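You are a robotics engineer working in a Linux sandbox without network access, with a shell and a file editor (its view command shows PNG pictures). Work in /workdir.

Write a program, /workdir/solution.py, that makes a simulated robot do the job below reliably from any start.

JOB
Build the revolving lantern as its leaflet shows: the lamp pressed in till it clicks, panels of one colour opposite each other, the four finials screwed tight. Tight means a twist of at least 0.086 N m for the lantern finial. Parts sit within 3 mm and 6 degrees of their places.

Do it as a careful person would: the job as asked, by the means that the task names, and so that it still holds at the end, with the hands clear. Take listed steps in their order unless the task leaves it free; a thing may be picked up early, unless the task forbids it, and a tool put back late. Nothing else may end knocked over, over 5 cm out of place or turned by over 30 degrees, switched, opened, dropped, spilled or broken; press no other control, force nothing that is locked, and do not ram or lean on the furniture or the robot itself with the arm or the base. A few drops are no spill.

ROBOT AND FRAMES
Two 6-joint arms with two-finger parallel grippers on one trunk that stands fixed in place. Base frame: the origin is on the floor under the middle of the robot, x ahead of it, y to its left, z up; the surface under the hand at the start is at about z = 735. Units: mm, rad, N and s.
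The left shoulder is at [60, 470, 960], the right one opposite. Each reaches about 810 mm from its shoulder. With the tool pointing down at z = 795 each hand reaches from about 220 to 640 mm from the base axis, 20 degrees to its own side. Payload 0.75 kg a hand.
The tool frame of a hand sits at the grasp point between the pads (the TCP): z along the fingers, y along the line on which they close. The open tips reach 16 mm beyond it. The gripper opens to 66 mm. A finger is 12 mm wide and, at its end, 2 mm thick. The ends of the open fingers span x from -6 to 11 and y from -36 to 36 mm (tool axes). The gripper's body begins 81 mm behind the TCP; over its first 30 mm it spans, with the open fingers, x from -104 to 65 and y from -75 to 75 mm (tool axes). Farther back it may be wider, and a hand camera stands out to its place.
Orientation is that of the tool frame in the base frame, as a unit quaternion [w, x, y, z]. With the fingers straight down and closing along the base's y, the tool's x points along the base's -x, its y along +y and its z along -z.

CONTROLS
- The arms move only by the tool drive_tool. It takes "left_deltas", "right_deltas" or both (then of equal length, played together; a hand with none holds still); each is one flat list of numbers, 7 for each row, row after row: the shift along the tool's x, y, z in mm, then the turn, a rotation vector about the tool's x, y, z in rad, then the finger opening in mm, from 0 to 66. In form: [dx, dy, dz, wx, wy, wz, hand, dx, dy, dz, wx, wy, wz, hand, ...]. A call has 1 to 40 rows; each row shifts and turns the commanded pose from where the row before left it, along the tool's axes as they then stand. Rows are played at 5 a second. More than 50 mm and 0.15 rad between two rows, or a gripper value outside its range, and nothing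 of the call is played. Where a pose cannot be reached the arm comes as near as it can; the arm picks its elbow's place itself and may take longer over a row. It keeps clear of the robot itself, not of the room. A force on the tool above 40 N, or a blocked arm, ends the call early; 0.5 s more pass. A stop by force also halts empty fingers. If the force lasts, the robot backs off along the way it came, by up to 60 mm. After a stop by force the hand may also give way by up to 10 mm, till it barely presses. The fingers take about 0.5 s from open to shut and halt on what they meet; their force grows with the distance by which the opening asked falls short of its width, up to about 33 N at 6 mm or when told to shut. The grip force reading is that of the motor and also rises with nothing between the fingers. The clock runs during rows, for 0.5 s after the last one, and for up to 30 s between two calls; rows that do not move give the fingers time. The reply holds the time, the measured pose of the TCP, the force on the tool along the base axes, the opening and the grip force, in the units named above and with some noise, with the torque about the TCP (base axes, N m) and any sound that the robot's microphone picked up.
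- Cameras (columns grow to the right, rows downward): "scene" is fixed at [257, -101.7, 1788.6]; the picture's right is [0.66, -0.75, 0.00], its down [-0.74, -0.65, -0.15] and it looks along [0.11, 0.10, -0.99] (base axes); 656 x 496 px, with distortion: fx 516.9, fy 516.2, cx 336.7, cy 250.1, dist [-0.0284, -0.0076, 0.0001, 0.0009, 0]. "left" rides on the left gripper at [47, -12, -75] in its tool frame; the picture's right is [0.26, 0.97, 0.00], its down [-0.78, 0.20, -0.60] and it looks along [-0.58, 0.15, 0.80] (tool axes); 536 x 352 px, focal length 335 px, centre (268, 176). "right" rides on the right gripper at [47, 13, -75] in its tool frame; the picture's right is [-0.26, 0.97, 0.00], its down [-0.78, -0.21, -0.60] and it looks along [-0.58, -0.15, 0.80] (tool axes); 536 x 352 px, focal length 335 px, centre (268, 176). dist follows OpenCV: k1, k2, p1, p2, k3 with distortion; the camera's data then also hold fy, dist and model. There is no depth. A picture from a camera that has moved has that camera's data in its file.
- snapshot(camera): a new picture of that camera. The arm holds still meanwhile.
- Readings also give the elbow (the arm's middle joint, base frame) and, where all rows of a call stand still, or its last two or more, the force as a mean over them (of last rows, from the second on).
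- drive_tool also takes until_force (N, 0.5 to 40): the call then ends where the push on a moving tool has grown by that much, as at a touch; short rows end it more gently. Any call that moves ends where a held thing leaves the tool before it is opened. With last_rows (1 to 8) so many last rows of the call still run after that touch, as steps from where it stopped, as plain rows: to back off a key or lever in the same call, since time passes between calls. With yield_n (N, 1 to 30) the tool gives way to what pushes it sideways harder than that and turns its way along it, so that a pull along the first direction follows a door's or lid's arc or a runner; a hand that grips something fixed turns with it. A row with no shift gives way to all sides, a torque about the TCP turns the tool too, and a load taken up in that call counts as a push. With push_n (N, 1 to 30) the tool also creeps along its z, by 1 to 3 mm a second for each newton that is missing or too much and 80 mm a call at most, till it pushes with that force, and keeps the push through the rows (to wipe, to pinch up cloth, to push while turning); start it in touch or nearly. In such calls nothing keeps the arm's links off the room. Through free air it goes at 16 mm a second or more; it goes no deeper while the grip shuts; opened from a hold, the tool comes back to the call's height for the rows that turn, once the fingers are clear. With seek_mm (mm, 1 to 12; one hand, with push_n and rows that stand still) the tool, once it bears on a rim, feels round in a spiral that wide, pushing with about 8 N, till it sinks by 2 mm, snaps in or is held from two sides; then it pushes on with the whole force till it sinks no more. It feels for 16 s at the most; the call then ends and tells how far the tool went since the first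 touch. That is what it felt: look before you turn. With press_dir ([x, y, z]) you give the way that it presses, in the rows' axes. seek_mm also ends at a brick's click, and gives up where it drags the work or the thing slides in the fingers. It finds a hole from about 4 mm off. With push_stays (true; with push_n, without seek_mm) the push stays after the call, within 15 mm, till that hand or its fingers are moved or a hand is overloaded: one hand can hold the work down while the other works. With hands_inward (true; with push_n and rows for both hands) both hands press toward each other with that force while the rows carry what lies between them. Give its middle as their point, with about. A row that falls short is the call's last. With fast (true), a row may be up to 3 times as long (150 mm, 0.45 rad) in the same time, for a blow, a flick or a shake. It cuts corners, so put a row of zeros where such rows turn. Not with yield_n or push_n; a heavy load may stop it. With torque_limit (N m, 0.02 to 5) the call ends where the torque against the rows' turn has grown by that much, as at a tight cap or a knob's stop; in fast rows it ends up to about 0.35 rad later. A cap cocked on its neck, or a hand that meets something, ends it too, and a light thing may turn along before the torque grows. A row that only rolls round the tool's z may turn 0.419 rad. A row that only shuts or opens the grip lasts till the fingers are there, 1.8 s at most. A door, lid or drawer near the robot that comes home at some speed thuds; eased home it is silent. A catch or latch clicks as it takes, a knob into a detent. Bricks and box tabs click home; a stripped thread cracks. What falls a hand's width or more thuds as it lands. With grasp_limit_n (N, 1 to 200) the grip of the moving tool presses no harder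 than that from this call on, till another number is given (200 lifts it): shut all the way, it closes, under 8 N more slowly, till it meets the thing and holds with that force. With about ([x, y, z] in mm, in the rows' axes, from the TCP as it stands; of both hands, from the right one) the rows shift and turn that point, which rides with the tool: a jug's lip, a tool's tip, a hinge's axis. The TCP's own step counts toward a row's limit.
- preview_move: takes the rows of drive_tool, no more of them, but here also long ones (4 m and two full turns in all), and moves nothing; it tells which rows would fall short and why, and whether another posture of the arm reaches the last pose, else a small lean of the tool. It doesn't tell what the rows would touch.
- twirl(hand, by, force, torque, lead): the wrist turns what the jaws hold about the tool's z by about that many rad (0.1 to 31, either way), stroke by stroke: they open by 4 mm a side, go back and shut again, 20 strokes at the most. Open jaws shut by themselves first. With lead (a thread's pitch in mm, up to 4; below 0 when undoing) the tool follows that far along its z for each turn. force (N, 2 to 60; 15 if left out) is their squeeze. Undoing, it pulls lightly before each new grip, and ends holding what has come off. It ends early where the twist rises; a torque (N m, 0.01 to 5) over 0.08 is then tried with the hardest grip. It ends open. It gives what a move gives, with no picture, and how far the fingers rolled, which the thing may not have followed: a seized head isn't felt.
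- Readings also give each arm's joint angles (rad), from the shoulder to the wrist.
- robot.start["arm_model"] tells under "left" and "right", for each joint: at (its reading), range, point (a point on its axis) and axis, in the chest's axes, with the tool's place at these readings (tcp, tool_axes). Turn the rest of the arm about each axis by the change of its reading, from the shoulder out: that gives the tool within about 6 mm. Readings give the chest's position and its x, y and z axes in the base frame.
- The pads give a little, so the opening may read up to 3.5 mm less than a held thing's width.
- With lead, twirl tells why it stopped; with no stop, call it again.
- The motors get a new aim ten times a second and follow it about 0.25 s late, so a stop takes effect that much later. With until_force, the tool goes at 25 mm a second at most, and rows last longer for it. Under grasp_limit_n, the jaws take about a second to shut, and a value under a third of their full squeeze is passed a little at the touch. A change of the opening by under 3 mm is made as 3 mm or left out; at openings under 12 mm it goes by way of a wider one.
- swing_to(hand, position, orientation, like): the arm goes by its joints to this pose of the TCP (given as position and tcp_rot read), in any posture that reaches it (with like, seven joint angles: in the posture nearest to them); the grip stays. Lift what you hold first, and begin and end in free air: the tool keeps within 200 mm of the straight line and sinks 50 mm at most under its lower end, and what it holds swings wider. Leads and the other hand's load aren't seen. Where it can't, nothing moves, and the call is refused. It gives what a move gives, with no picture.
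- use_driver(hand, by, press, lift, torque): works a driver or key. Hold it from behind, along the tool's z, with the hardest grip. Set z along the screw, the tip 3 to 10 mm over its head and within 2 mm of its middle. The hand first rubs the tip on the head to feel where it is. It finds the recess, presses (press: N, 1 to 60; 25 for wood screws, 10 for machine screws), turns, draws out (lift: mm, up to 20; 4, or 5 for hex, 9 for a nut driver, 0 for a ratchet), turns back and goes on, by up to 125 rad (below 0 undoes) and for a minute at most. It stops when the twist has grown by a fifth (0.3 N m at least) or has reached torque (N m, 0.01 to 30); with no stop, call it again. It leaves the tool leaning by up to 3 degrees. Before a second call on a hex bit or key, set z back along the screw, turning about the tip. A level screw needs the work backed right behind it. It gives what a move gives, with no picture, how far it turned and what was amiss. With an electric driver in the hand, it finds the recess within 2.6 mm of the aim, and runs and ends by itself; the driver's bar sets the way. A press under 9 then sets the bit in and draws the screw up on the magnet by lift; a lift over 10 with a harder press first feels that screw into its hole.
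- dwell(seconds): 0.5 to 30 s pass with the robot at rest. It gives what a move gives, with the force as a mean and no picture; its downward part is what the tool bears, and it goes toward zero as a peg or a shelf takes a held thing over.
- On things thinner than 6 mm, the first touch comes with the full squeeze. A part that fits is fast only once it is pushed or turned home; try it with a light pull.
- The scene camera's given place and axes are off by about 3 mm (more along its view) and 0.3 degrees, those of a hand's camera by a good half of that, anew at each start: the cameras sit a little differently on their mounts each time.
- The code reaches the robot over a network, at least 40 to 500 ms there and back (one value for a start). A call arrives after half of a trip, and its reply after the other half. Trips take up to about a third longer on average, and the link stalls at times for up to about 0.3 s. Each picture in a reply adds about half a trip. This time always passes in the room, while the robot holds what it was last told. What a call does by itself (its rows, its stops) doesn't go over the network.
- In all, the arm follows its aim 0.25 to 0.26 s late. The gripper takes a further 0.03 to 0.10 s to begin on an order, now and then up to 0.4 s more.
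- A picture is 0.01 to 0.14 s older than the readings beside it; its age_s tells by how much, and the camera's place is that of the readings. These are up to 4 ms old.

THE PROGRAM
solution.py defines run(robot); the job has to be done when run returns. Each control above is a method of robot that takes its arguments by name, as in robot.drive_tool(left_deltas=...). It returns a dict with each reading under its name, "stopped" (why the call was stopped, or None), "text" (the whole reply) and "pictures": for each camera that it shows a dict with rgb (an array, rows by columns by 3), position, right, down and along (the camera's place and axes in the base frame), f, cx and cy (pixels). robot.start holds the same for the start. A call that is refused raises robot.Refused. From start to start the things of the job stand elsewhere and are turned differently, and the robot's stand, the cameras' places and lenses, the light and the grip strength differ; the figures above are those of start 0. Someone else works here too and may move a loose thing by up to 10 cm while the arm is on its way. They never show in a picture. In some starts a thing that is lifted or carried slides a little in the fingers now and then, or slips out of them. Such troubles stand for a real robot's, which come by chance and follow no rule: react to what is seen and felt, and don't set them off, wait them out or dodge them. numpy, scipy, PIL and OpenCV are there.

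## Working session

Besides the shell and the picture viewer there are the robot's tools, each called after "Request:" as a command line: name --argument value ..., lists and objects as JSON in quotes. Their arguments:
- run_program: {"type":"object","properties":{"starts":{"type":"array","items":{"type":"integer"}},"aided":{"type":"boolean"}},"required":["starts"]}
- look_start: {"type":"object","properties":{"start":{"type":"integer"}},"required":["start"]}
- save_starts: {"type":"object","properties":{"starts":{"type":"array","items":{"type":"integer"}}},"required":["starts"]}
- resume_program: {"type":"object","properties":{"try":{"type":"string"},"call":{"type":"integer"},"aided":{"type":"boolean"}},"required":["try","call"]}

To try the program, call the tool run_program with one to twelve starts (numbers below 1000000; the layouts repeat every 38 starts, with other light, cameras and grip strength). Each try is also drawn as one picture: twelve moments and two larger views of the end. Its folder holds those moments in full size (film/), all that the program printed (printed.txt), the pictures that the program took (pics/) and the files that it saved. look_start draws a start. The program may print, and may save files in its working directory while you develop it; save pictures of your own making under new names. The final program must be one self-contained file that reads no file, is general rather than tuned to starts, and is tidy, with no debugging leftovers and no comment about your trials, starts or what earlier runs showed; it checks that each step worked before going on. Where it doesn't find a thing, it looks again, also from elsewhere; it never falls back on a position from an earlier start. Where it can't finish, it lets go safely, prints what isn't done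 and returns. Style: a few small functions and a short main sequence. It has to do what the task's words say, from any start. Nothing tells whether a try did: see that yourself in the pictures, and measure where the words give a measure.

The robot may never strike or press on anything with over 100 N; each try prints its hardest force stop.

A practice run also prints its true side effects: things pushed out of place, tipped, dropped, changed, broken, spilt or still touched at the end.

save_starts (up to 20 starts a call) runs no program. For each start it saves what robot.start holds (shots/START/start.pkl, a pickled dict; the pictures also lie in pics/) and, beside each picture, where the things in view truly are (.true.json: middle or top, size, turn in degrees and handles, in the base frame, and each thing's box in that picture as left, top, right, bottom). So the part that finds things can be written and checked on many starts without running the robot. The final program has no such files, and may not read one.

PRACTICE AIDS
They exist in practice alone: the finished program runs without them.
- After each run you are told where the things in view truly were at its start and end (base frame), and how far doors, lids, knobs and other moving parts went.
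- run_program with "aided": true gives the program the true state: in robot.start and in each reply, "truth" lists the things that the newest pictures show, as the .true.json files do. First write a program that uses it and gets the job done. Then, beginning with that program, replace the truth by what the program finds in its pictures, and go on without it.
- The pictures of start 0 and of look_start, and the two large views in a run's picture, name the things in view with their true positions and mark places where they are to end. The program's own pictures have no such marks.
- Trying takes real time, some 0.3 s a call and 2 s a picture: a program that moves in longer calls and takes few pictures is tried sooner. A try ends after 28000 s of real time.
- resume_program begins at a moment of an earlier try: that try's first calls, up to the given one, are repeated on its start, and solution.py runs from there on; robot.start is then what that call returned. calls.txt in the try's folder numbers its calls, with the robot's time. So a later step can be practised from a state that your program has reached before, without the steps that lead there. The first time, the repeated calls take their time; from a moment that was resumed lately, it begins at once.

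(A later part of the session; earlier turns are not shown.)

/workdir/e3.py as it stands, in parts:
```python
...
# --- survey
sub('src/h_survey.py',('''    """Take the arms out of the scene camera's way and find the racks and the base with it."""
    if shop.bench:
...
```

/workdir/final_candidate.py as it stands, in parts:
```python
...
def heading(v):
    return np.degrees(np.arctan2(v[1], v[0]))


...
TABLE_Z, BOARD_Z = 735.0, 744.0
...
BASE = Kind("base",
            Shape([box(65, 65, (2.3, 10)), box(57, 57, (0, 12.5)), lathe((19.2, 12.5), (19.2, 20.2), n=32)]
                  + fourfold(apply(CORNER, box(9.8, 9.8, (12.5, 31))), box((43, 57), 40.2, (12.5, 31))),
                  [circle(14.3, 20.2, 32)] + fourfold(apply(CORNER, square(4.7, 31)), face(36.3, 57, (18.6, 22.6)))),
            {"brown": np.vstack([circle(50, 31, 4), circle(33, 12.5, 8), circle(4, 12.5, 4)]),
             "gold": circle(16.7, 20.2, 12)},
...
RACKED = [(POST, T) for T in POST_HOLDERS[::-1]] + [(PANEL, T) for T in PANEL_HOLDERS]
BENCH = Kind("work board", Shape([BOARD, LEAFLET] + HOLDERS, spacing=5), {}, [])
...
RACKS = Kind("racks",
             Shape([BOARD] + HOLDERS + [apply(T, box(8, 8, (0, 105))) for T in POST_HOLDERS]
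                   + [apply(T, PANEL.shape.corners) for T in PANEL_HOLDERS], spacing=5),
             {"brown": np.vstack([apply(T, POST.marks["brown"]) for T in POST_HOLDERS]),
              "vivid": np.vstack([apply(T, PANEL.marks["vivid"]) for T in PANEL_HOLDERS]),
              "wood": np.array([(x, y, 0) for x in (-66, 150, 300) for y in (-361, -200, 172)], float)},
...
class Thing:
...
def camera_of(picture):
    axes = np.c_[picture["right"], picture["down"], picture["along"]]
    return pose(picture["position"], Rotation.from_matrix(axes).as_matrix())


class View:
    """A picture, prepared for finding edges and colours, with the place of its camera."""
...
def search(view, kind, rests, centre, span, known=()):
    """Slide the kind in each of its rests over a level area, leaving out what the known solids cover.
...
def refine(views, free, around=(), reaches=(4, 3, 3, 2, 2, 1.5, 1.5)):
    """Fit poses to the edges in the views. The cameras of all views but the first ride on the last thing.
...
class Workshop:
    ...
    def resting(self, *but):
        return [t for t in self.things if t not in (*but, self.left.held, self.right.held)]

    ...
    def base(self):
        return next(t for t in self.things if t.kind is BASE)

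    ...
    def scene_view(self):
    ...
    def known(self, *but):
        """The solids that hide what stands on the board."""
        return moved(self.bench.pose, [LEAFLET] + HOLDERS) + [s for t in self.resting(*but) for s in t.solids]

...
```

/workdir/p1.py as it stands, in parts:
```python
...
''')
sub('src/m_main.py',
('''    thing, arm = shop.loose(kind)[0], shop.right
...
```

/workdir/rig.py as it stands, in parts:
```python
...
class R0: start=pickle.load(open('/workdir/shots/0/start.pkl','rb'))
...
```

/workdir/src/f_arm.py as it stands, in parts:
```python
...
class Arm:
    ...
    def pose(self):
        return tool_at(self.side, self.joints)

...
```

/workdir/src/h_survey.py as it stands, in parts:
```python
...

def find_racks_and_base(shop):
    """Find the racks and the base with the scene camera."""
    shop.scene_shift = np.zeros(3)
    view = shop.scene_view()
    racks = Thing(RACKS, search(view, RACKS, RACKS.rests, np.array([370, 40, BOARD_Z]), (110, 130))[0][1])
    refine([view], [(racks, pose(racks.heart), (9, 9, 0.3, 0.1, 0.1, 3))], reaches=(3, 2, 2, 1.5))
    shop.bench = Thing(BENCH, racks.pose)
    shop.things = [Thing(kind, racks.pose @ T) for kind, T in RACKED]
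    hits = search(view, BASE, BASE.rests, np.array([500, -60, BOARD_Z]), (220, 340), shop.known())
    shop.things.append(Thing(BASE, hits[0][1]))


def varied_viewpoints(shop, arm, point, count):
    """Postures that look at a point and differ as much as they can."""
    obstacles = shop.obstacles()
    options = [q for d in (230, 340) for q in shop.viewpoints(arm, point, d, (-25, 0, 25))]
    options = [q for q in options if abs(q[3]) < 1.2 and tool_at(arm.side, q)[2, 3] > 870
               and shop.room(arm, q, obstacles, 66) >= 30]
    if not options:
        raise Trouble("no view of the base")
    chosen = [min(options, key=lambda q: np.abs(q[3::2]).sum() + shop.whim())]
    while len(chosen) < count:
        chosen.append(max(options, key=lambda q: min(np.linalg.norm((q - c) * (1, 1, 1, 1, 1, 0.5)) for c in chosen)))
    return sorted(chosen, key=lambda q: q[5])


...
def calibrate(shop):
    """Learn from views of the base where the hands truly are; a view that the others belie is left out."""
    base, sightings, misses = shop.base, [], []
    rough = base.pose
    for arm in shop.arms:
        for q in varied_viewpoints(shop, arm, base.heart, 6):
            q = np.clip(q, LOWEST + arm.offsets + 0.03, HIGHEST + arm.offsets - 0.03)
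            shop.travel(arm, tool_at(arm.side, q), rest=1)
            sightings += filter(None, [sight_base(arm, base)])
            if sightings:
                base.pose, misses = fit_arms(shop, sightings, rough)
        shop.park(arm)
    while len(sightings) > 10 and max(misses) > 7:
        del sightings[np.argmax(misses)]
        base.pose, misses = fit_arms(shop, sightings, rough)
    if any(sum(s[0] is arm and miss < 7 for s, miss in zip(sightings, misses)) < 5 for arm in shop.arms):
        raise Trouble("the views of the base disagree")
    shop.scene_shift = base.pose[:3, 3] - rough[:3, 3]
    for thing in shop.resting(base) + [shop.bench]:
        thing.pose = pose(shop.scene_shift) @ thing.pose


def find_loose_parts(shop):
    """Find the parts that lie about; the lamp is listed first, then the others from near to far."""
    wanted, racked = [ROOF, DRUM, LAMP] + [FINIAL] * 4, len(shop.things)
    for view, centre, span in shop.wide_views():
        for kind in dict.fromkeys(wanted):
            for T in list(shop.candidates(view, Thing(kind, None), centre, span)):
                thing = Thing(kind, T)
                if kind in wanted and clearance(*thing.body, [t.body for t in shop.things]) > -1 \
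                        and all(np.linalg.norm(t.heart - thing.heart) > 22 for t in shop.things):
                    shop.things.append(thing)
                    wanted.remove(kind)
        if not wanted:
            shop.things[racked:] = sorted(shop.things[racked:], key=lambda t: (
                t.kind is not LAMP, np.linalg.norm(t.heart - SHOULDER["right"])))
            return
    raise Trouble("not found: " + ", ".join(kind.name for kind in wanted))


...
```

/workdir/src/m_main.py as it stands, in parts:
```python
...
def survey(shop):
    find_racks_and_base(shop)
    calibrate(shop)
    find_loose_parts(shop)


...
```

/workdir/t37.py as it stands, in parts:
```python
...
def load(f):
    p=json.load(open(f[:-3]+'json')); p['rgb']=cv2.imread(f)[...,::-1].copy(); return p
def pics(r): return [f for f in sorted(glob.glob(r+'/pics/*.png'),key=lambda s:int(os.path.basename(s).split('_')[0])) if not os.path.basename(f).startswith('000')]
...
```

```bash
cd /workdir && python - <<'EOF'
import re
p='src/h_survey.py'; s=open(p).read()
old=s[s.index('def find_racks_and_base'):s.index('def varied_viewpoints')]
new='''def fit_standing(view, thing):
    """Improve the pose of a thing that stands on the board. Gives the share of its edges that were found."""
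    found, _ = refine([view], [(thing, pose(thing.heart), (9, 9, 0.3, 0.1, 0.1, 3))], reaches=(3, 2, 2, 1.5))
    return found[0]


def find_racks_and_base(shop):
    """Find the racks and the base with the scene camera."""
    shop.scene_shift = np.zeros(3)
    view = shop.scene_view()
    racks = Thing(RACKS, search(view, RACKS, RACKS.rests, np.array([370, 40, BOARD_Z]), (110, 130))[0][1])
    fit_standing(view, racks)
    shop.bench = Thing(BENCH, racks.pose)
    shop.things = [Thing(kind, racks.pose @ T) for kind, T in RACKED]
    bases = [Thing(BASE, T) for known in (shop.known(), ()) for _, T in
             search(view, BASE, BASE.rests, np.array([500, -60, BOARD_Z]), (220, 340), known)[:4]]
    shop.things.append(max(bases, key=lambda base: fit_standing(view, base)))


'''
s=s.replace(old,new)
old=s[s.index('    shop.scene_shift = base.pose[:3, 3] - rough[:3, 3]'):s.index('def find_loose_parts')]
new='''

def align_scene(shop):
    """Correct the scene camera's place, and what was found with it, by how it shows the measured base."""
    seen = Thing(BASE, shop.base.pose)
    if fit_standing(shop.scene_view(), seen) > 0.65:
        shop.scene_shift = shop.base.pose[:3, 3] - seen.pose[:3, 3]
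        for thing in shop.resting(shop.base) + [shop.bench]:
            thing.pose = pose(shop.scene_shift) @ thing.pose


'''
s=s.replace(old,new)
open(p,'w').write(s)
p='src/m_main.py'; s=open(p).read()
s=s.replace("    calibrate(shop)\n","    calibrate(shop)\n    align_scene(shop)\n")
open(p,'w').write(s)
EOF
diff -r src old/src046; cat h.py | head -20; cat build.py
cat > t59.py <<'EOF'
from t37 import *
import time
def job(r):
    P=pics(r); p=load(P[0]); view=View(p,camera_of(p))
    shop=Workshop(R0); shop.scene_view=lambda:view
    t=time.process_time(); h.find_racks_and_base(shop); t=time.process_time()-t
    b=shop.base; s='%-13s base (%d,%d,%d) fit %.2f %.0fs'%(r[5:],*b.pose[:2,3],heading(b.pose[:3,0]),h.fit_standing(view,Thing(BASE,b.pose)),t)
    f='/tmp/cal_%s.pkl'%r[5:]
    if os.path.exists(f):
        _,_,bench,cal,rough,b2=pickle.load(open(f,'rb'))
        p=load([x for x in P[1:] if 'scene' in x][0]); v2=View(p,camera_of(p)); shop.scene_view=lambda:v2
        b.pose=cal; share=h.fit_standing(v2,Thing(BASE,cal)); h.align_scene(shop)
        s+=' | cal %s share %.2f shift %s old %s bench %s'%(cal[:2,3].round(),share,shop.scene_shift.round(1),(cal-rough)[:3,3].round(1),shop.bench.pose[:2,3].round())
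    return s
if __name__=='__main__':
    with mp.Pool(2) as pool:
        for s in pool.imap(job,sys.argv[1:]): print(s,flush=True)
EOF
ls -d runs/*start21 runs/*start59
```

```text
diff -r src/h_survey.py old/src046/h_survey.py
8,13d7
< def fit_standing(view, thing):
<     """Improve the pose of a thing that stands on the board. Gives the share of its edges that were found."""
<     found, _ = refine([view], [(thing, pose(thing.heart), (9, 9, 0.3, 0.1, 0.1, 3))], reaches=(3, 2, 2, 1.5))
<     return found[0]
< 
< 
19c13
<     fit_standing(view, racks)
---
>     refine([view], [(racks, pose(racks.heart), (9, 9, 0.3, 0.1, 0.1, 3))], reaches=(3, 2, 2, 1.5))
22,24c16,17
<     bases = [Thing(BASE, T) for known in (shop.known(), ()) for _, T in
<              search(view, BASE, BASE.rests, np.array([500, -60, BOARD_Z]), (220, 340), known)[:4]]
<     shop.things.append(max(bases, key=lambda base: fit_standing(view, base)))
---
>     hits = search(view, BASE, BASE.rests, np.array([500, -60, BOARD_Z]), (220, 340), shop.known())
>     shop.things.append(Thing(BASE, hits[0][1]))
86,94c79,81
< 
< 
< def align_scene(shop):
<     """Correct the scene camera's place, and what was found with it, by how it shows the measured base."""
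<     seen = Thing(BASE, shop.base.pose)
<     if fit_standing(shop.scene_view(), seen) > 0.65:
<         shop.scene_shift = shop.base.pose[:3, 3] - seen.pose[:3, 3]
<         for thing in shop.resting(shop.base) + [shop.bench]:
<             thing.pose = pose(shop.scene_shift) @ thing.pose
---
>     shop.scene_shift = base.pose[:3, 3] - rough[:3, 3]
>     for thing in shop.resting(base) + [shop.bench]:
>         thing.pose = pose(shop.scene_shift) @ thing.pose
diff -r src/m_main.py old/src046/m_main.py
8d7
<     align_scene(shop)
import sys,pickle,glob,json,time,os
sys.path.insert(0,'/workdir')
for _f in sorted(glob.glob('/workdir/src/*.py')): exec(compile(open(_f).read(),_f,'exec'))
def NOTE(*a): pass
np.set_printoptions(precision=2,suppress=True,linewidth=170)
from mont import mont
def draw(view,things,s=2,gamma=.8,roi=None,around=(),col=(0,255,0),blind=False):
    im=(view.layers['light'][...,::-1]/255.)**(2*gamma)*255
    if blind: im[view.blind]*=[1.8,1,1]
    im=cv2.resize(im.clip(0,255).astype(np.uint8),None,fx=s,fy=s,interpolation=cv2.INTER_CUBIC)
    for t in things:
        i=showing(view,t,[o.body for o in things if o is not t]+list(around))
        if len(i):
          for u in view.project(apply(t.pose,t.kind.shape.points[i])):
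            x,y=np.round((u+.5)*s-.5).astype(int); im[max(y,0):y+2,max(x,0):x+2]=col
    if roi: x,y,w,h=[int(a*s) for a in roi]; im=im[max(y,0):y+h,max(x,0):x+w]
    return im
def desc(T): return '(%.1f %.1f %.1f | yaw %.1f lean %.1f>%.0f)'%(*T[:3,3],heading(T[:3,0]),angle(T[:3,2],UP),heading(T[:3,2]))
"""python build.py [dev]  -> solution.py (self-contained, or the dev stub)"""
import glob,re,sys,ast
if len(sys.argv)>1:
    open('/workdir/solution.py','w').write("import sys; sys.path.insert(0,'/workdir')\nfrom rig import *\ndef run(robot): drive(robot%s)\n"%(''.join(','+a for a in sys.argv[2:])))
else:
    s=''.join(open(f).read() for f in sorted(glob.glob('/workdir/src/*.py')))
    s=''.join(l for l in s.splitlines(True) if not l.lstrip().startswith('NOTE('))
    ast.parse(s); open('/workdir/solution.py','w').write(s); open('/workdir/final_candidate.py','w').write(s)
    print(len(s.splitlines()),'lines; longest',max(map(len,s.splitlines())))
runs/032_start21
runs/033_start59
```

```bash
cd /workdir && time timeout 500 python t59.py runs/046_start* runs/032_start21 runs/033_start59 runs/045_start*
```

```text
046_start114  base (431,-51,10) fit 0.87 8s | cal [433. -57.] share 0.86 shift [ 2.3 -5.7  0. ] old [ 3.9 -5.7 -0. ] bench [313.  54.]
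046_start138  base (515,-139,5) fit 0.83 9s | cal [ 521. -136.] share 0.84 shift [5.3 3.6 0. ] old [ 6.2  4.2 -0.1] bench [377. -33.]
046_start83   base (497,0,-1) fit 0.88 8s | cal [485.   9.] share 0.87 shift [-12.    9.1  -0. ] old [-10.5   8.6  -0.1] bench [321. 108.]
046_start84   base (596,-28,26) fit 0.83 8s | cal [600. -26.] share 0.82 shift [ 3.8  3.1 -0. ] old [5.  3.2 0. ] bench [414.  87.]
046_start85   base (533,-105,87) fit 0.86 8s | cal [ 531. -107.] share 0.86 shift [-3.  -1.8  0. ] old [-0.9 -2.2 -0. ] bench [371.  -5.]
046_start86   base (461,11,8) fit 0.80 8s | cal [468.   7.] share 0.80 shift [ 6.5 -4.7  0. ] old [ 8.1 -4.5 -0.2] bench [337.  91.]
046_start87   base (535,-41,64) fit 0.80 9s | cal [543. -34.] share 0.80 shift [6.9 7.6 0. ] old [ 9.1  6.6 -0.1] bench [394.  80.]
046_start90   base (465,-15,54) fit 0.81 8s | cal [464. -10.] share 0.81 shift [-1.9  5.2  0. ] old [0.2 8.7 0.2] bench [310.  65.]
046_start94   base (463,-3,0) fit 0.83 8s | cal [471.  -6.] share 0.81 shift [ 7.9 -2.   0. ] old [10.3 -1.9 -0.1] bench [305.  88.]
046_start96   base (478,-18,9) fit 0.84 8s | cal [482. -15.] share 0.82 shift [3.5 3.5 0. ] old [ 5.5  5.6 -0.1] bench [332.  22.]
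046_start97   base (527,-86,1) fit 0.80 8s | cal [544. -77.] share 0.80 shift [14.9  8.8  0.1] old [18.8 65.3 -0.2] bench [374.   6.]
046_start98   base (518,-47,67) fit 0.87 7s | cal [520. -46.] share 0.87 shift [0.8 1.4 0. ] old [3.1 2.1 0.1] bench [382.  49.]
032_start21   base (545,-79,3) fit 0.88 8s
033_start59   base (530,-84,3) fit 0.79 8s
045_start100  base (516,-139,5) fit 0.77 9s
045_start109  base (605,-186,81) fit 0.74 8s
045_start72   base (499,-78,46) fit 0.84 8s
045_start73   base (479,-46,0) fit 0.84 7s
045_start74   base (493,-78,86) fit 0.84 8s
045_start76   base (437,-47,11) fit 0.85 10s
045_start77   base (536,-1,87) fit 0.83 9s
045_start78   base (550,-8,63) fit 0.78 9s
045_start79   base (503,-119,3) fit 0.87 9s
045_start80   base (517,37,0) fit 0.82 8s
045_start81   base (537,-25,71) fit 0.90 7s
045_start82   base (527,-79,92) fit 0.85 9s
real	1m53.840s
user	3m43.565s
sys	0m0.687s
```

```bash
cd /workdir && python build.py && python lint.py | grep -v "unused local"; cp solution.py old/solution_047.py; cp -r src old/src047; diff old/solution_046.py solution.py | wc -l
```

```text
2018 lines; longest 120
unused globals {'run'}
unused methods []
long lines []
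34
```

Request:
run_program --starts '[97,135,99,101,102,103,104,105,106,107,108]'

```text
start 97: the program ran to its end; ended at 1753 s after 1007 calls; force stops 0; side effects: none; picture: runs/047_start97/film.png
truly, at the start (base frame, mm): lantern base middle [539.0, -83.0, 759.0], turned -86.0 degrees; lantern drum middle [648.0, 4.0, 775.0], turned 66.0 degrees; lantern post middle [358.0, 150.0, 815.0], turned -86.0 degrees; lantern post middle [361.0, 100.0, 815.0], turned -86.0 degrees; lantern post middle [365.0, 50.0, 815.0], turned -86.0 degrees; lantern post middle [368.0, 0.0, 815.0], turned -86.0 degrees; red lantern panel middle [465.0, 97.0, 795.0], turned -86.0 degrees; yellow lantern panel middle [561.0, 104.0, 795.0], turned -86.0 degrees; red lantern panel middle [513.0, 101.0, 795.0], turned -86.0 degrees; yellow lantern panel middle [609.0, 107.0, 795.0], turned -86.0 degrees; lantern roof middle [606.0, -352.0, 760.0], turned -9.0 degrees; spindle lamp middle [339.0, -174.0, 758.0], turned 100.0 degrees; lantern finial middle [303.0, -51.0, 753.0], turned 104.0 degrees; lantern finial middle [367.0, -343.0, 753.0], turned -97.0 degrees; lantern finial middle [582.0, 31.0, 753.0], turned -99.0 degrees; lantern finial middle [438.0, -79.0, 753.0], turned 92.0 degrees
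truly, at the end (base frame, mm): lantern base middle [394.0, -223.0, 759.0], turned -87.0 degrees; lantern drum middle [395.0, -222.0, 816.0], turned 131.0 degrees; lantern post middle [440.0, -170.0, 826.0], turned -178.0 degrees; lantern post middle [341.0, -176.0, 827.0], turned -88.0 degrees; lantern post middle [347.0, -276.0, 827.0], turned 0.0 degrees; lantern post middle [446.0, -270.0, 826.0], turned 91.0 degrees; red lantern panel middle [397.0, -273.0, 826.0], turned -177.0 degrees; yellow lantern panel middle [344.0, -226.0, 826.0], turned -87.0 degrees; red lantern panel middle [391.0, -173.0, 826.0], turned -176.0 degrees; yellow lantern panel middle [444.0, -220.0, 826.0], turned -86.0 degrees; lantern roof middle [394.0, -222.0, 896.0], turned 4.0 degrees; lantern finial middle [347.0, -276.0, 900.0], turned -25.0 degrees; lantern finial middle [440.0, -170.0, 900.0], turned 79.0 degrees; lantern finial middle [446.0, -270.0, 900.0], turned -24.0 degrees; lantern finial middle [342.0, -176.0, 900.0], turned -60.0 degrees
trouble: no way to take the finial
trouble: no way to take the finial
the lantern is built

start 135: the program ran to its end; ended at 418 s after 213 calls; force stops 0; side effects: none; picture: runs/047_start135/film.png
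truly, at the start (base frame, mm): lantern base middle [539.0, -83.0, 759.0], turned -86.0 degrees; lantern drum middle [648.0, 4.0, 775.0], turned 66.0 degrees; lantern post middle [358.0, 150.0, 815.0], turned -86.0 degrees; lantern post middle [361.0, 100.0, 815.0], turned -86.0 degrees; lantern post middle [365.0, 50.0, 815.0], turned -86.0 degrees; lantern post middle [368.0, 0.0, 815.0], turned -86.0 degrees; red lantern panel middle [465.0, 97.0, 795.0], turned -86.0 degrees; yellow lantern panel middle [561.0, 104.0, 795.0], turned -86.0 degrees; red lantern panel middle [513.0, 101.0, 795.0], turned -86.0 degrees; yellow lantern panel middle [609.0, 107.0, 795.0], turned -86.0 degrees; lantern roof middle [606.0, -352.0, 760.0], turned -9.0 degrees; spindle lamp middle [339.0, -174.0, 758.0], turned 100.0 degrees; lantern finial middle [303.0, -51.0, 753.0], turned 104.0 degrees; lantern finial middle [367.0, -343.0, 753.0], turned -97.0 degrees; lantern finial middle [582.0, 31.0, 753.0], turned -99.0 degrees; lantern finial middle [438.0, -79.0, 753.0], turned 92.0 degrees
truly, at the end (base frame, mm): lantern base middle [384.0, -221.0, 759.0], turned -86.0 degrees; lantern drum middle [648.0, 4.0, 775.0], turned 66.0 degrees; lantern post middle [358.0, 150.0, 815.0], turned -86.0 degrees; lantern post middle [361.0, 100.0, 815.0], turned -86.0 degrees; lantern post middle [365.0, 50.0, 815.0], turned -86.0 degrees; lantern post middle [368.0, 0.0, 815.0], turned -86.0 degrees; red lantern panel middle [465.0, 97.0, 795.0], turned -86.0 degrees; yellow lantern panel middle [561.0, 104.0, 795.0], turned -86.0 degrees; red lantern panel middle [513.0, 101.0, 795.0], turned -86.0 degrees; yellow lantern panel middle [609.0, 107.0, 795.0], turned -86.0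 degrees; lantern roof middle [606.0, -352.0, 760.0], turned -9.0 degrees; spindle lamp middle [384.0, -221.0, 805.0], turned -90.0 degrees; lantern finial middle [397.0, -539.0, 747.0], turned -122.0 degrees; lantern finial middle [417.0, -415.0, 747.0], turned -3.0 degrees; lantern finial middle [578.0, 32.0, 753.0], turned 172.0 degrees; lantern finial middle [402.0, -588.0, 747.0], turned -176.0 degrees
trouble: no way to take the finial
trouble: no way to take the finial
trouble: no way to take the drum
trouble: no way to take the drum
trouble: no way to take the drum
trouble: no way to take the drum
not done: hang the drum, set in a post, set in a post, set in a post, set in a post, slide in a panel, slide in a panel, slide in a panel, slide in a panel, lay on the roof, put a finial on, screw a finial tight, see where the lantern stands, put a finial on, screw a finial tight, see where the lantern stands, put a finial on, screw a finial tight, see where the lantern stands, put a finial on, screw a finial tight, see where the lantern stands

start 99: the program ran to its end; ended at 828 s after 413 calls; force stops 0; side effects: none; picture: runs/047_start99/film.png
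truly, at the start (base frame, mm): lantern base middle [539.0, -85.0, 759.0], turned -88.0 degrees; lantern drum middle [341.0, -388.0, 772.0], turned 103.0 degrees; lantern post middle [364.0, 153.0, 815.0], turned -88.0 degrees; lantern post middle [366.0, 103.0, 815.0], turned -88.0 degrees; lantern post middle [368.0, 53.0, 815.0], turned -88.0 degrees; lantern post middle [370.0, 3.0, 815.0], turned -88.0 degrees; red lantern panel middle [470.0, 97.0, 795.0], turned -88.0 degrees; yellow lantern panel middle [566.0, 101.0, 795.0], turned -88.0 degrees; red lantern panel middle [518.0, 99.0, 795.0], turned -88.0 degrees; yellow lantern panel middle [614.0, 103.0, 795.0], turned -88.0 degrees; lantern roof middle [518.0, -327.0, 760.0], turned -73.0 degrees; spindle lamp middle [405.0, -70.0, 758.0], turned 3.0 degrees; lantern finial middle [517.0, -179.0, 753.0], turned 101.0 degrees; lantern finial middle [408.0, -338.0, 753.0], turned 159.0 degrees; lantern finial middle [443.0, -173.0, 753.0], turned 112.0 degrees; lantern finial middle [451.0, -114.0, 753.0], turned 33.0 degrees
truly, at the end (base frame, mm): lantern base middle [385.0, -214.0, 759.0], turned -88.0 degrees; lantern drum middle [385.0, -214.0, 816.0], turned 125.0 degrees; lantern post middle [433.0, -162.0, 826.0], turned -177.0 degrees; lantern post middle [339.0, -69.0, 752.0], turned 20.0 degrees; lantern post middle [368.0, 53.0, 815.0], turned -88.0 degrees; lantern post middle [370.0, 3.0, 815.0], turned -88.0 degrees; red lantern panel middle [469.0, 97.0, 795.0], turned -88.0 degrees; yellow lantern panel middle [565.0, 101.0, 795.0], turned -88.0 degrees; red lantern panel middle [517.0, 99.0, 795.0], turned -88.0 degrees; yellow lantern panel middle [613.0, 103.0, 795.0], turned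 -88.0 degrees; lantern roof middle [418.0, -489.0, 751.0], turned -60.0 degrees; lantern finial middle [346.0, -591.0, 747.0], turned 1.0 degrees; lantern finial middle [432.0, -383.0, 747.0], turned 127.0 degrees; lantern finial middle [374.0, -640.0, 747.0], turned 168.0 degrees; lantern finial middle [423.0, -615.0, 747.0], turned -137.0 degrees
trouble: the right arm was stopped: stopped in row 5 (right hand): the held thing left the tool; the commanded pose is now the measured one
trouble: the finial slipped from the right hand
trouble: the fingers missed the post
trouble: the fingers missed the post
trouble: the fingers missed the post
trouble: the post has moved in the left hand
trouble: the hands can't meet at the post
not done: set in a post, set in a post, set in a post, slide in a panel, slide in a panel, slide in a panel, slide in a panel, lay on the roof, put a finial on, screw a finial tight, see where the lantern stands, put a finial on, screw a finial tight, see where the lantern stands, put a finial on, screw a finial tight, see where the lantern stands, put a finial on, screw a finial tight, see where the lantern stands

start 101: the program ran to its end; ended at 1925 s after 986 calls; force stops 0; side effects: none; picture: runs/047_start101/film.png
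truly, at the start (base frame, mm): lantern base middle [612.0, -116.0, 759.0], turned -174.0 degrees; lantern drum middle [339.0, -35.0, 775.0], turned -85.0 degrees; lantern post middle [360.0, 185.0, 815.0], turned -90.0 degrees; lantern post middle [360.0, 135.0, 815.0], turned -90.0 degrees; lantern post middle [360.0, 85.0, 815.0], turned -90.0 degrees; lantern post middle [360.0, 35.0, 815.0], turned -90.0 degrees; red lantern panel middle [463.0, 125.0, 795.0], turned -90.0 degrees; yellow lantern panel middle [559.0, 125.0, 795.0], turned -90.0 degrees; red lantern panel middle [511.0, 125.0, 795.0], turned -90.0 degrees; yellow lantern panel middle [607.0, 125.0, 795.0], turned -90.0 degrees; lantern roof middle [584.0, -310.0, 760.0], turned 52.0 degrees; spindle lamp middle [487.0, -169.0, 758.0], turned 8.0 degrees; lantern finial middle [296.0, -219.0, 753.0], turned 27.0 degrees; lantern finial middle [297.0, -351.0, 744.0], turned 104.0 degrees; lantern finial middle [450.0, -297.0, 753.0], turned -9.0 degrees; lantern finial middle [305.0, -93.0, 753.0], turned -120.0 degrees
truly, at the end (base frame, mm): lantern base middle [358.0, -203.0, 759.0], turned 178.0 degrees; lantern drum middle [358.0, -203.0, 816.0], turned -100.0 degrees; lantern post middle [306.0, -251.0, 826.0], turned -3.0 degrees; lantern post middle [407.0, -255.0, 827.0], turned 84.0 degrees; red lantern panel middle [356.0, -253.0, 826.0], turned 178.0 degrees; yellow lantern panel middle [308.0, -201.0, 826.0], turned -92.0 degrees; yellow lantern panel middle [408.0, -205.0, 827.0], turned -92.0 degrees; lantern roof middle [358.0, -204.0, 896.0], turned 88.0 degrees; lantern finial middle [306.0, -251.0, 900.0], turned -22.0 degrees; lantern finial middle [410.0, -155.0,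 900.0], turned -80.0 degrees; lantern finial middle [310.0, -151.0, 900.0], turned 14.0 degrees; lantern finial middle [407.0, -255.0, 900.0], turned -44.0 degrees
the lantern is built

start 102: the program ran to its end; ended at 1182 s after 473 calls; force stops 0; side effects: none; picture: runs/047_start102/film.png
truly, at the start (base frame, mm): lantern base middle [482.0, 27.0, 759.0], turned -87.0 degrees; lantern drum middle [331.0, -112.0, 775.0], turned -14.0 degrees; lantern post middle [306.0, 264.0, 815.0], turned -87.0 degrees; lantern post middle [308.0, 214.0, 815.0], turned -87.0 degrees; lantern post middle [311.0, 164.0, 815.0], turned -87.0 degrees; lantern post middle [313.0, 114.0, 815.0], turned -87.0 degrees; red lantern panel middle [412.0, 209.0, 795.0], turned -87.0 degrees; yellow lantern panel middle [508.0, 213.0, 795.0], turned -87.0 degrees; red lantern panel middle [460.0, 211.0, 795.0], turned -87.0 degrees; yellow lantern panel middle [556.0, 215.0, 795.0], turned -87.0 degrees; lantern roof middle [507.0, -211.0, 760.0], turned 84.0 degrees; spindle lamp middle [355.0, 242.0, 758.0], turned 112.0 degrees; lantern finial middle [344.0, -234.0, 753.0], turned 101.0 degrees; lantern finial middle [270.0, -173.0, 753.0], turned -160.0 degrees; lantern finial middle [347.0, 188.0, 753.0], turned -141.0 degrees; lantern finial middle [391.0, -15.0, 753.0], turned 155.0 degrees
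truly, at the end (base frame, mm): lantern base middle [349.0, -176.0, 759.0], turned -88.0 degrees; lantern drum middle [429.0, -401.0, 766.0], turned -12.0 degrees; lantern post middle [306.0, 264.0, 815.0], turned -87.0 degrees; lantern post middle [308.0, 214.0, 815.0], turned -87.0 degrees; lantern post middle [311.0, 164.0, 815.0], turned -87.0 degrees; lantern post middle [313.0, 114.0, 815.0], turned -87.0 degrees; red lantern panel middle [412.0, 209.0, 795.0], turned -87.0 degrees; yellow lantern panel middle [508.0, 213.0, 795.0], turned -87.0 degrees; red lantern panel middle [460.0, 211.0, 795.0], turned -87.0 degrees; yellow lantern panel middle [556.0, 215.0, 795.0], turned -87.0 degrees; lantern roof middle [362.0, -603.0, 751.0], turned 44.0 degrees; spindle lamp middle [357.0, 243.0, 758.0], turned 28.0 degrees; lantern finial middle [432.0, -525.0, 747.0], turned -175.0 degrees; lantern finial middle [432.0, -475.0, 747.0], turned -162.0 degrees; lantern finial middle [344.0, 192.0, 753.0], turned 137.0 degrees; lantern finial middle [482.0, -474.0, 747.0], turned -79.0 degrees
trouble: the lamp wasn't found
trouble: the lamp wasn't found
trouble: the lamp wasn't found
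trouble: the lamp wasn't found
trouble: the lamp wasn't found
trouble: no way to take the lamp
trouble: no way to take the finial
trouble: no way to take the finial
trouble: the lamp wasn't found
trouble: no way to take the lamp
trouble: the lamp wasn't found
trouble: no way to take the lamp
not done: press in the lamp, hang the drum, set in a post, set in a post, set in a post, set in a post, slide in a panel, slide in a panel, slide in a panel, slide in a panel, lay on the roof, put a finial on, screw a finial tight, see where the lantern stands, put a finial on, screw a finial tight, see where the lantern stands, put a finial on, screw a finial tight, see where the lantern stands, put a finial on, screw a finial tight, see where the lantern stands

start 103: the program ran to its end; ended at 1920 s after 1019 calls; force stops 0; side effects: none; picture: runs/047_start103/film.png
truly, at the start (base frame, mm): lantern base middle [527.0, 3.0, 759.0], turned 48.0 degrees; lantern drum middle [433.0, 143.0, 775.0], turned 90.0 degrees; lantern post middle [387.0, 233.0, 815.0], turned -94.0 degrees; lantern post middle [383.0, 183.0, 815.0], turned -94.0 degrees; lantern post middle [380.0, 133.0, 815.0], turned -94.0 degrees; lantern post middle [377.0, 83.0, 815.0], turned -94.0 degrees; red lantern panel middle [486.0, 166.0, 795.0], turned -94.0 degrees; yellow lantern panel middle [581.0, 159.0, 795.0], turned -94.0 degrees; red lantern panel middle [534.0, 163.0, 795.0], turned -94.0 degrees; yellow lantern panel middle [629.0, 156.0, 795.0], turned -94.0 degrees; lantern roof middle [576.0, -278.0, 760.0], turned 137.0 degrees; spindle lamp middle [415.0, -291.0, 758.0], turned -148.0 degrees; lantern finial middle [329.0, -266.0, 753.0], turned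 152.0 degrees; lantern finial middle [447.0, -226.0, 753.0], turned 98.0 degrees; lantern finial middle [616.0, -131.0, 753.0], turned 61.0 degrees; lantern work board middle [605.0, -28.0, 749.0], turned -94.0 degrees
truly, at the end (base frame, mm): lantern base middle [352.0, -209.0, 759.0], turned 86.0 degrees; lantern drum middle [352.0, -209.0, 816.0], turned 70.0 degrees; lantern post middle [299.0, -256.0, 826.0], turned -6.0 degrees; lantern post middle [399.0, -262.0, 826.0], turned 84.0 degrees; red lantern panel middle [349.0, -259.0, 826.0], turned 177.0 degrees; yellow lantern panel middle [302.0, -206.0, 826.0], turned -93.0 degrees; yellow lantern panel middle [402.0, -212.0, 826.0], turned -93.0 degrees; lantern roof middle [353.0, -208.0, 896.0], turned 177.0 degrees; lantern finial middle [405.0, -162.0, 900.0], turned 152.0 degrees; lantern finial middle [299.0, -256.0, 900.0], turned 84.0 degrees; lantern finial middle [306.0, -155.0, 900.0], turned -18.0 degrees; lantern finial middle [399.0, -262.0, 900.0], turned -1.0 degrees
trouble: the fingers missed the panel
the lantern is built

start 104: the program ran to its end; ended at 1979 s after 1098 calls; force stops 0; side effects: none; picture: runs/047_start104/film.png
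truly, at the start (base frame, mm): lantern base middle [489.0, -42.0, 759.0], turned -93.0 degrees; lantern drum middle [372.0, -111.0, 775.0], turned 105.0 degrees; lantern post middle [338.0, 212.0, 815.0], turned -93.0 degrees; lantern post middle [336.0, 162.0, 815.0], turned -93.0 degrees; lantern post middle [333.0, 112.0, 815.0], turned -93.0 degrees; lantern post middle [330.0, 62.0, 815.0], turned -93.0 degrees; red lantern panel middle [438.0, 146.0, 795.0], turned -93.0 degrees; yellow lantern panel middle [534.0, 140.0, 795.0], turned -93.0 degrees; red lantern panel middle [486.0, 143.0, 795.0], turned -93.0 degrees; yellow lantern panel middle [582.0, 137.0, 795.0], turned -93.0 degrees; lantern roof middle [524.0, -325.0, 760.0], turned 46.0 degrees; spindle lamp middle [615.0, -54.0, 758.0], turned 158.0 degrees; lantern finial middle [402.0, -302.0, 753.0], turned -5.0 degrees; lantern finial middle [486.0, -135.0, 753.0], turned 89.0 degrees; lantern finial middle [590.0, -146.0, 753.0], turned 49.0 degrees; lantern finial middle [402.0, -190.0, 753.0], turned 142.0 degrees
truly, at the end (base frame, mm): lantern base middle [325.0, -209.0, 759.0], turned -94.0 degrees; lantern drum middle [325.0, -210.0, 816.0], turned 165.0 degrees; lantern post middle [377.0, -163.0, 826.0], turned 175.0 degrees; lantern post middle [278.0, -156.0, 826.0], turned -97.0 degrees; lantern post middle [271.0, -256.0, 826.0], turned -5.0 degrees; lantern post middle [371.0, -263.0, 826.0], turned 83.0 degrees; red lantern panel middle [321.0, -259.0, 826.0], turned -4.0 degrees; yellow lantern panel middle [275.0, -206.0, 826.0], turned -94.0 degrees; yellow lantern panel middle [374.0, -213.0, 826.0], turned -93.0 degrees; lantern roof middle [324.0, -211.0, 896.0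], turned 86.0 degrees; lantern finial middle [377.0, -163.0, 900.0], turned -23.0 degrees; lantern finial middle [278.0, -156.0, 900.0], turned 1.0 degrees; lantern finial middle [371.0, -263.0, 900.0], turned 85.0 degrees; lantern finial middle [271.0, -256.0, 900.0], turned 16.0 degrees
the lantern is built

start 105: the program ran to its end; ended at 690 s after 353 calls; force stops 0; side effects: none; picture: runs/047_start105/film.png
truly, at the start (base frame, mm): lantern base middle [531.0, -105.0, 759.0], turned -57.0 degrees; lantern drum middle [335.0, -140.0, 775.0], turned -34.0 degrees; lantern post middle [381.0, 147.0, 815.0], turned -90.0 degrees; lantern post middle [380.0, 97.0, 815.0], turned -90.0 degrees; lantern post middle [380.0, 47.0, 815.0], turned -90.0 degrees; lantern post middle [380.0, -3.0, 815.0], turned -90.0 degrees; red lantern panel middle [484.0, 87.0, 795.0], turned -90.0 degrees; yellow lantern panel middle [580.0, 86.0, 795.0], turned -90.0 degrees; red lantern panel middle [532.0, 87.0, 795.0], turned -90.0 degrees; yellow lantern panel middle [628.0, 86.0, 795.0], turned -90.0 degrees; lantern roof middle [614.0, -302.0, 760.0], turned 28.0 degrees; spindle lamp middle [437.0, 60.0, 758.0], turned 74.0 degrees; lantern finial middle [412.0, -204.0, 753.0], turned -165.0 degrees; lantern finial middle [390.0, -360.0, 753.0], turned 73.0 degrees; lantern finial middle [453.0, -240.0, 753.0], turned 174.0 degrees; lantern finial middle [326.0, -11.0, 753.0], turned 32.0 degrees
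truly, at the end (base frame, mm): lantern base middle [382.0, -215.0, 759.0], turned -90.0 degrees; lantern drum middle [382.0, -215.0, 816.0], turned 10.0 degrees; lantern post middle [432.0, -165.0, 826.0], turned 180.0 degrees; lantern post middle [322.0, 67.0, 752.0], turned -165.0 degrees; lantern post middle [380.0, 47.0, 815.0], turned -90.0 degrees; lantern post middle [380.0, -3.0, 815.0], turned -90.0 degrees; red lantern panel middle [483.0, 87.0, 795.0], turned -90.0 degrees; yellow lantern panel middle [579.0, 87.0, 795.0], turned -90.0 degrees; red lantern panel middle [531.0, 87.0, 795.0], turned -90.0 degrees; yellow lantern panel middle [627.0, 86.0, 795.0], turned -90.0 degrees; lantern roof middle [614.0, -302.0, 760.0], turned 28.0 degrees; lantern finial middle [429.0, -547.0, 747.0], turned -123.0 degrees; lantern finial middle [402.0, -347.0, 756.0], turned -146.0 degrees; lantern finial middle [427.0, -398.0, 747.0], turned 11.0 degrees; lantern finial middle [378.0, -520.0, 747.0], turned -158.0 degrees
trouble: the post has moved in the left hand
trouble: the hands can't meet at the post
trouble: the hands can't meet at the post
not done: set in a post, set in a post, set in a post, slide in a panel, slide in a panel, slide in a panel, slide in a panel, lay on the roof, put a finial on, screw a finial tight, see where the lantern stands, put a finial on, screw a finial tight, see where the lantern stands, put a finial on, screw a finial tight, see where the lantern stands, put a finial on, screw a finial tight, see where the lantern stands

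start 106: the program ran to its end; ended at 1667 s after 1101 calls; force stops 0; side effects: none; picture: runs/047_start106/film.png
truly, at the start (base frame, mm): lantern base middle [583.0, -46.0, 759.0], turned -87.0 degrees; lantern drum middle [397.0, -123.0, 775.0], turned -170.0 degrees; lantern post middle [405.0, 189.0, 815.0], turned -87.0 degrees; lantern post middle [408.0, 139.0, 815.0], turned -87.0 degrees; lantern post middle [411.0, 89.0, 815.0], turned -87.0 degrees; lantern post middle [413.0, 39.0, 815.0], turned -87.0 degrees; red lantern panel middle [511.0, 135.0, 795.0], turned -87.0 degrees; yellow lantern panel middle [607.0, 140.0, 795.0], turned -87.0 degrees; red lantern panel middle [559.0, 138.0, 795.0], turned -87.0 degrees; yellow lantern panel middle [655.0, 143.0, 795.0], turned -87.0 degrees; lantern roof middle [632.0, -331.0, 759.0], turned 21.0 degrees; spindle lamp middle [350.0, 12.0, 758.0], turned -139.0 degrees; lantern finial middle [465.0, -156.0, 753.0], turned 80.0 degrees; lantern finial middle [490.0, -101.0, 753.0], turned -101.0 degrees; lantern finial middle [430.0, -307.0, 753.0], turned 30.0 degrees; lantern finial middle [510.0, -305.0, 753.0], turned 55.0 degrees
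truly, at the end (base frame, mm): lantern base middle [430.0, -224.0, 759.0], turned -91.0 degrees; lantern drum middle [431.0, -224.0, 816.0], turned -124.0 degrees; lantern post middle [481.0, -175.0, 826.0], turned 177.0 degrees; lantern post middle [480.0, -275.0, 826.0], turned 86.0 degrees; red lantern panel middle [429.0, -275.0, 826.0], turned 180.0 degrees; yellow lantern panel middle [480.0, -225.0, 826.0], turned -90.0 degrees; lantern roof middle [430.0, -223.0, 896.0], turned 89.0 degrees; lantern finial middle [381.0, -174.0, 900.0], turned 61.0 degrees; lantern finial middle [480.0, -275.0, 900.0], turned -28.0 degrees; lantern finial middle [481.0, -175.0, 900.0], turned -71.0 degrees; lantern finial middle [379.0, -273.0, 900.0], turned 11.0 degrees
the lantern is built

start 107: the program ran to its end; ended at 1875 s after 985 calls; force stops 0; side effects: none; picture: runs/047_start107/film.png
truly, at the start (base frame, mm): lantern base middle [476.0, -49.0, 759.0], turned -90.0 degrees; lantern drum middle [353.0, -140.0, 775.0], turned 65.0 degrees; lantern post middle [310.0, 196.0, 815.0], turned -90.0 degrees; lantern post middle [310.0, 146.0, 815.0], turned -90.0 degrees; lantern post middle [310.0, 96.0, 815.0], turned -90.0 degrees; lantern post middle [310.0, 46.0, 815.0], turned -90.0 degrees; red lantern panel middle [413.0, 136.0, 795.0], turned -90.0 degrees; yellow lantern panel middle [509.0, 137.0, 795.0], turned -90.0 degrees; red lantern panel middle [461.0, 136.0, 795.0], turned -90.0 degrees; yellow lantern panel middle [557.0, 137.0, 795.0], turned -90.0 degrees; lantern roof middle [523.0, -283.0, 760.0], turned -121.0 degrees; spindle lamp middle [415.0, -328.0, 750.0], turned -22.0 degrees; lantern finial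 middle [410.0, -283.0, 753.0], turned 3.0 degrees; lantern finial middle [370.0, -44.0, 753.0], turned 133.0 degrees; lantern finial middle [527.0, -167.0, 753.0], turned 175.0 degrees; lantern finial middle [318.0, -216.0, 753.0], turned 59.0 degrees
truly, at the end (base frame, mm): lantern base middle [339.0, -217.0, 759.0], turned -92.0 degrees; lantern drum middle [338.0, -218.0, 816.0], turned 124.0 degrees; lantern post middle [391.0, -169.0, 826.0], turned 175.0 degrees; lantern post middle [291.0, -166.0, 827.0], turned -95.0 degrees; lantern post middle [287.0, -265.0, 827.0], turned -5.0 degrees; lantern post middle [387.0, -269.0, 827.0], turned 85.0 degrees; red lantern panel middle [337.0, -268.0, 826.0], turned 178.0 degrees; yellow lantern panel middle [289.0, -216.0, 827.0], turned -92.0 degrees; yellow lantern panel middle [389.0, -219.0, 826.0], turned -91.0 degrees; lantern roof middle [339.0, -217.0, 896.0], turned -92.0 degrees; lantern finial middle [287.0, -265.0, 901.0], turned -25.0 degrees; lantern finial middle [291.0, -166.0, 901.0], turned 31.0 degrees; lantern finial middle [387.0, -269.0, 900.0], turned 20.0 degrees; lantern finial middle [391.0, -169.0, 900.0], turned -73.0 degrees
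the lantern is built

start 108: the program ran to its end; ended at 2291 s after 1181 calls; force stops 0; side effects: none; picture: runs/047_start108/film.png
truly, at the start (base frame, mm): lantern base middle [618.0, -65.0, 759.0], turned -178.0 degrees; lantern drum middle [385.0, -63.0, 775.0], turned -55.0 degrees; lantern post middle [410.0, 235.0, 815.0], turned -90.0 degrees; lantern post middle [410.0, 185.0, 815.0], turned -90.0 degrees; lantern post middle [410.0, 135.0, 815.0], turned -90.0 degrees; lantern post middle [410.0, 85.0, 815.0], turned -90.0 degrees; red lantern panel middle [513.0, 175.0, 795.0], turned -90.0 degrees; yellow lantern panel middle [609.0, 175.0, 795.0], turned -90.0 degrees; red lantern panel middle [561.0, 175.0, 795.0], turned -90.0 degrees; yellow lantern panel middle [657.0, 175.0, 795.0], turned -90.0 degrees; lantern roof middle [554.0, -292.0, 759.0], turned 5.0 degrees; spindle lamp middle [383.0, -281.0, 758.0], turned -80.0 degrees; lantern finial middle [339.0, 108.0, 753.0], turned 43.0 degrees; lantern finial middle [460.0, 6.0, 753.0], turned 57.0 degrees; lantern finial middle [663.0, -260.0, 753.0], turned -15.0 degrees; lantern finial middle [433.0, -304.0, 744.0], turned 125.0 degrees
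truly, at the end (base frame, mm): lantern base middle [411.0, -193.0, 759.0], turned -179.0 degrees; lantern drum middle [412.0, -193.0, 816.0], turned -55.0 degrees; lantern post middle [460.0, -141.0, 827.0], turned 179.0 degrees; lantern post middle [462.0, -242.0, 827.0], turned 89.0 degrees; red lantern panel middle [412.0, -243.0, 826.0], turned -179.0 degrees; yellow lantern panel middle [461.0, -192.0, 826.0], turned 92.0 degrees; lantern roof middle [410.0, -193.0, 896.0], turned 92.0 degrees; lantern finial middle [462.0, -242.0, 901.0], turned -12.0 degrees; lantern finial middle [363.0, -244.0, 900.0], turned -66.0 degrees; lantern finial middle [360.0, -144.0, 900.0], turned 157.0 degrees; lantern finial middle [460.0, -141.0, 901.0], turned -162.0 degrees
trouble: the finial slipped from the right hand
trouble: the finial slipped from the right hand
trouble: the finial slipped from the right hand
trouble: the finial wasn't found
trouble: no way to take the finial
trouble: no way to take the finial
trouble: the lamp wasn't found
trouble: the finial doesn't show between the fingers
the lantern is built
```

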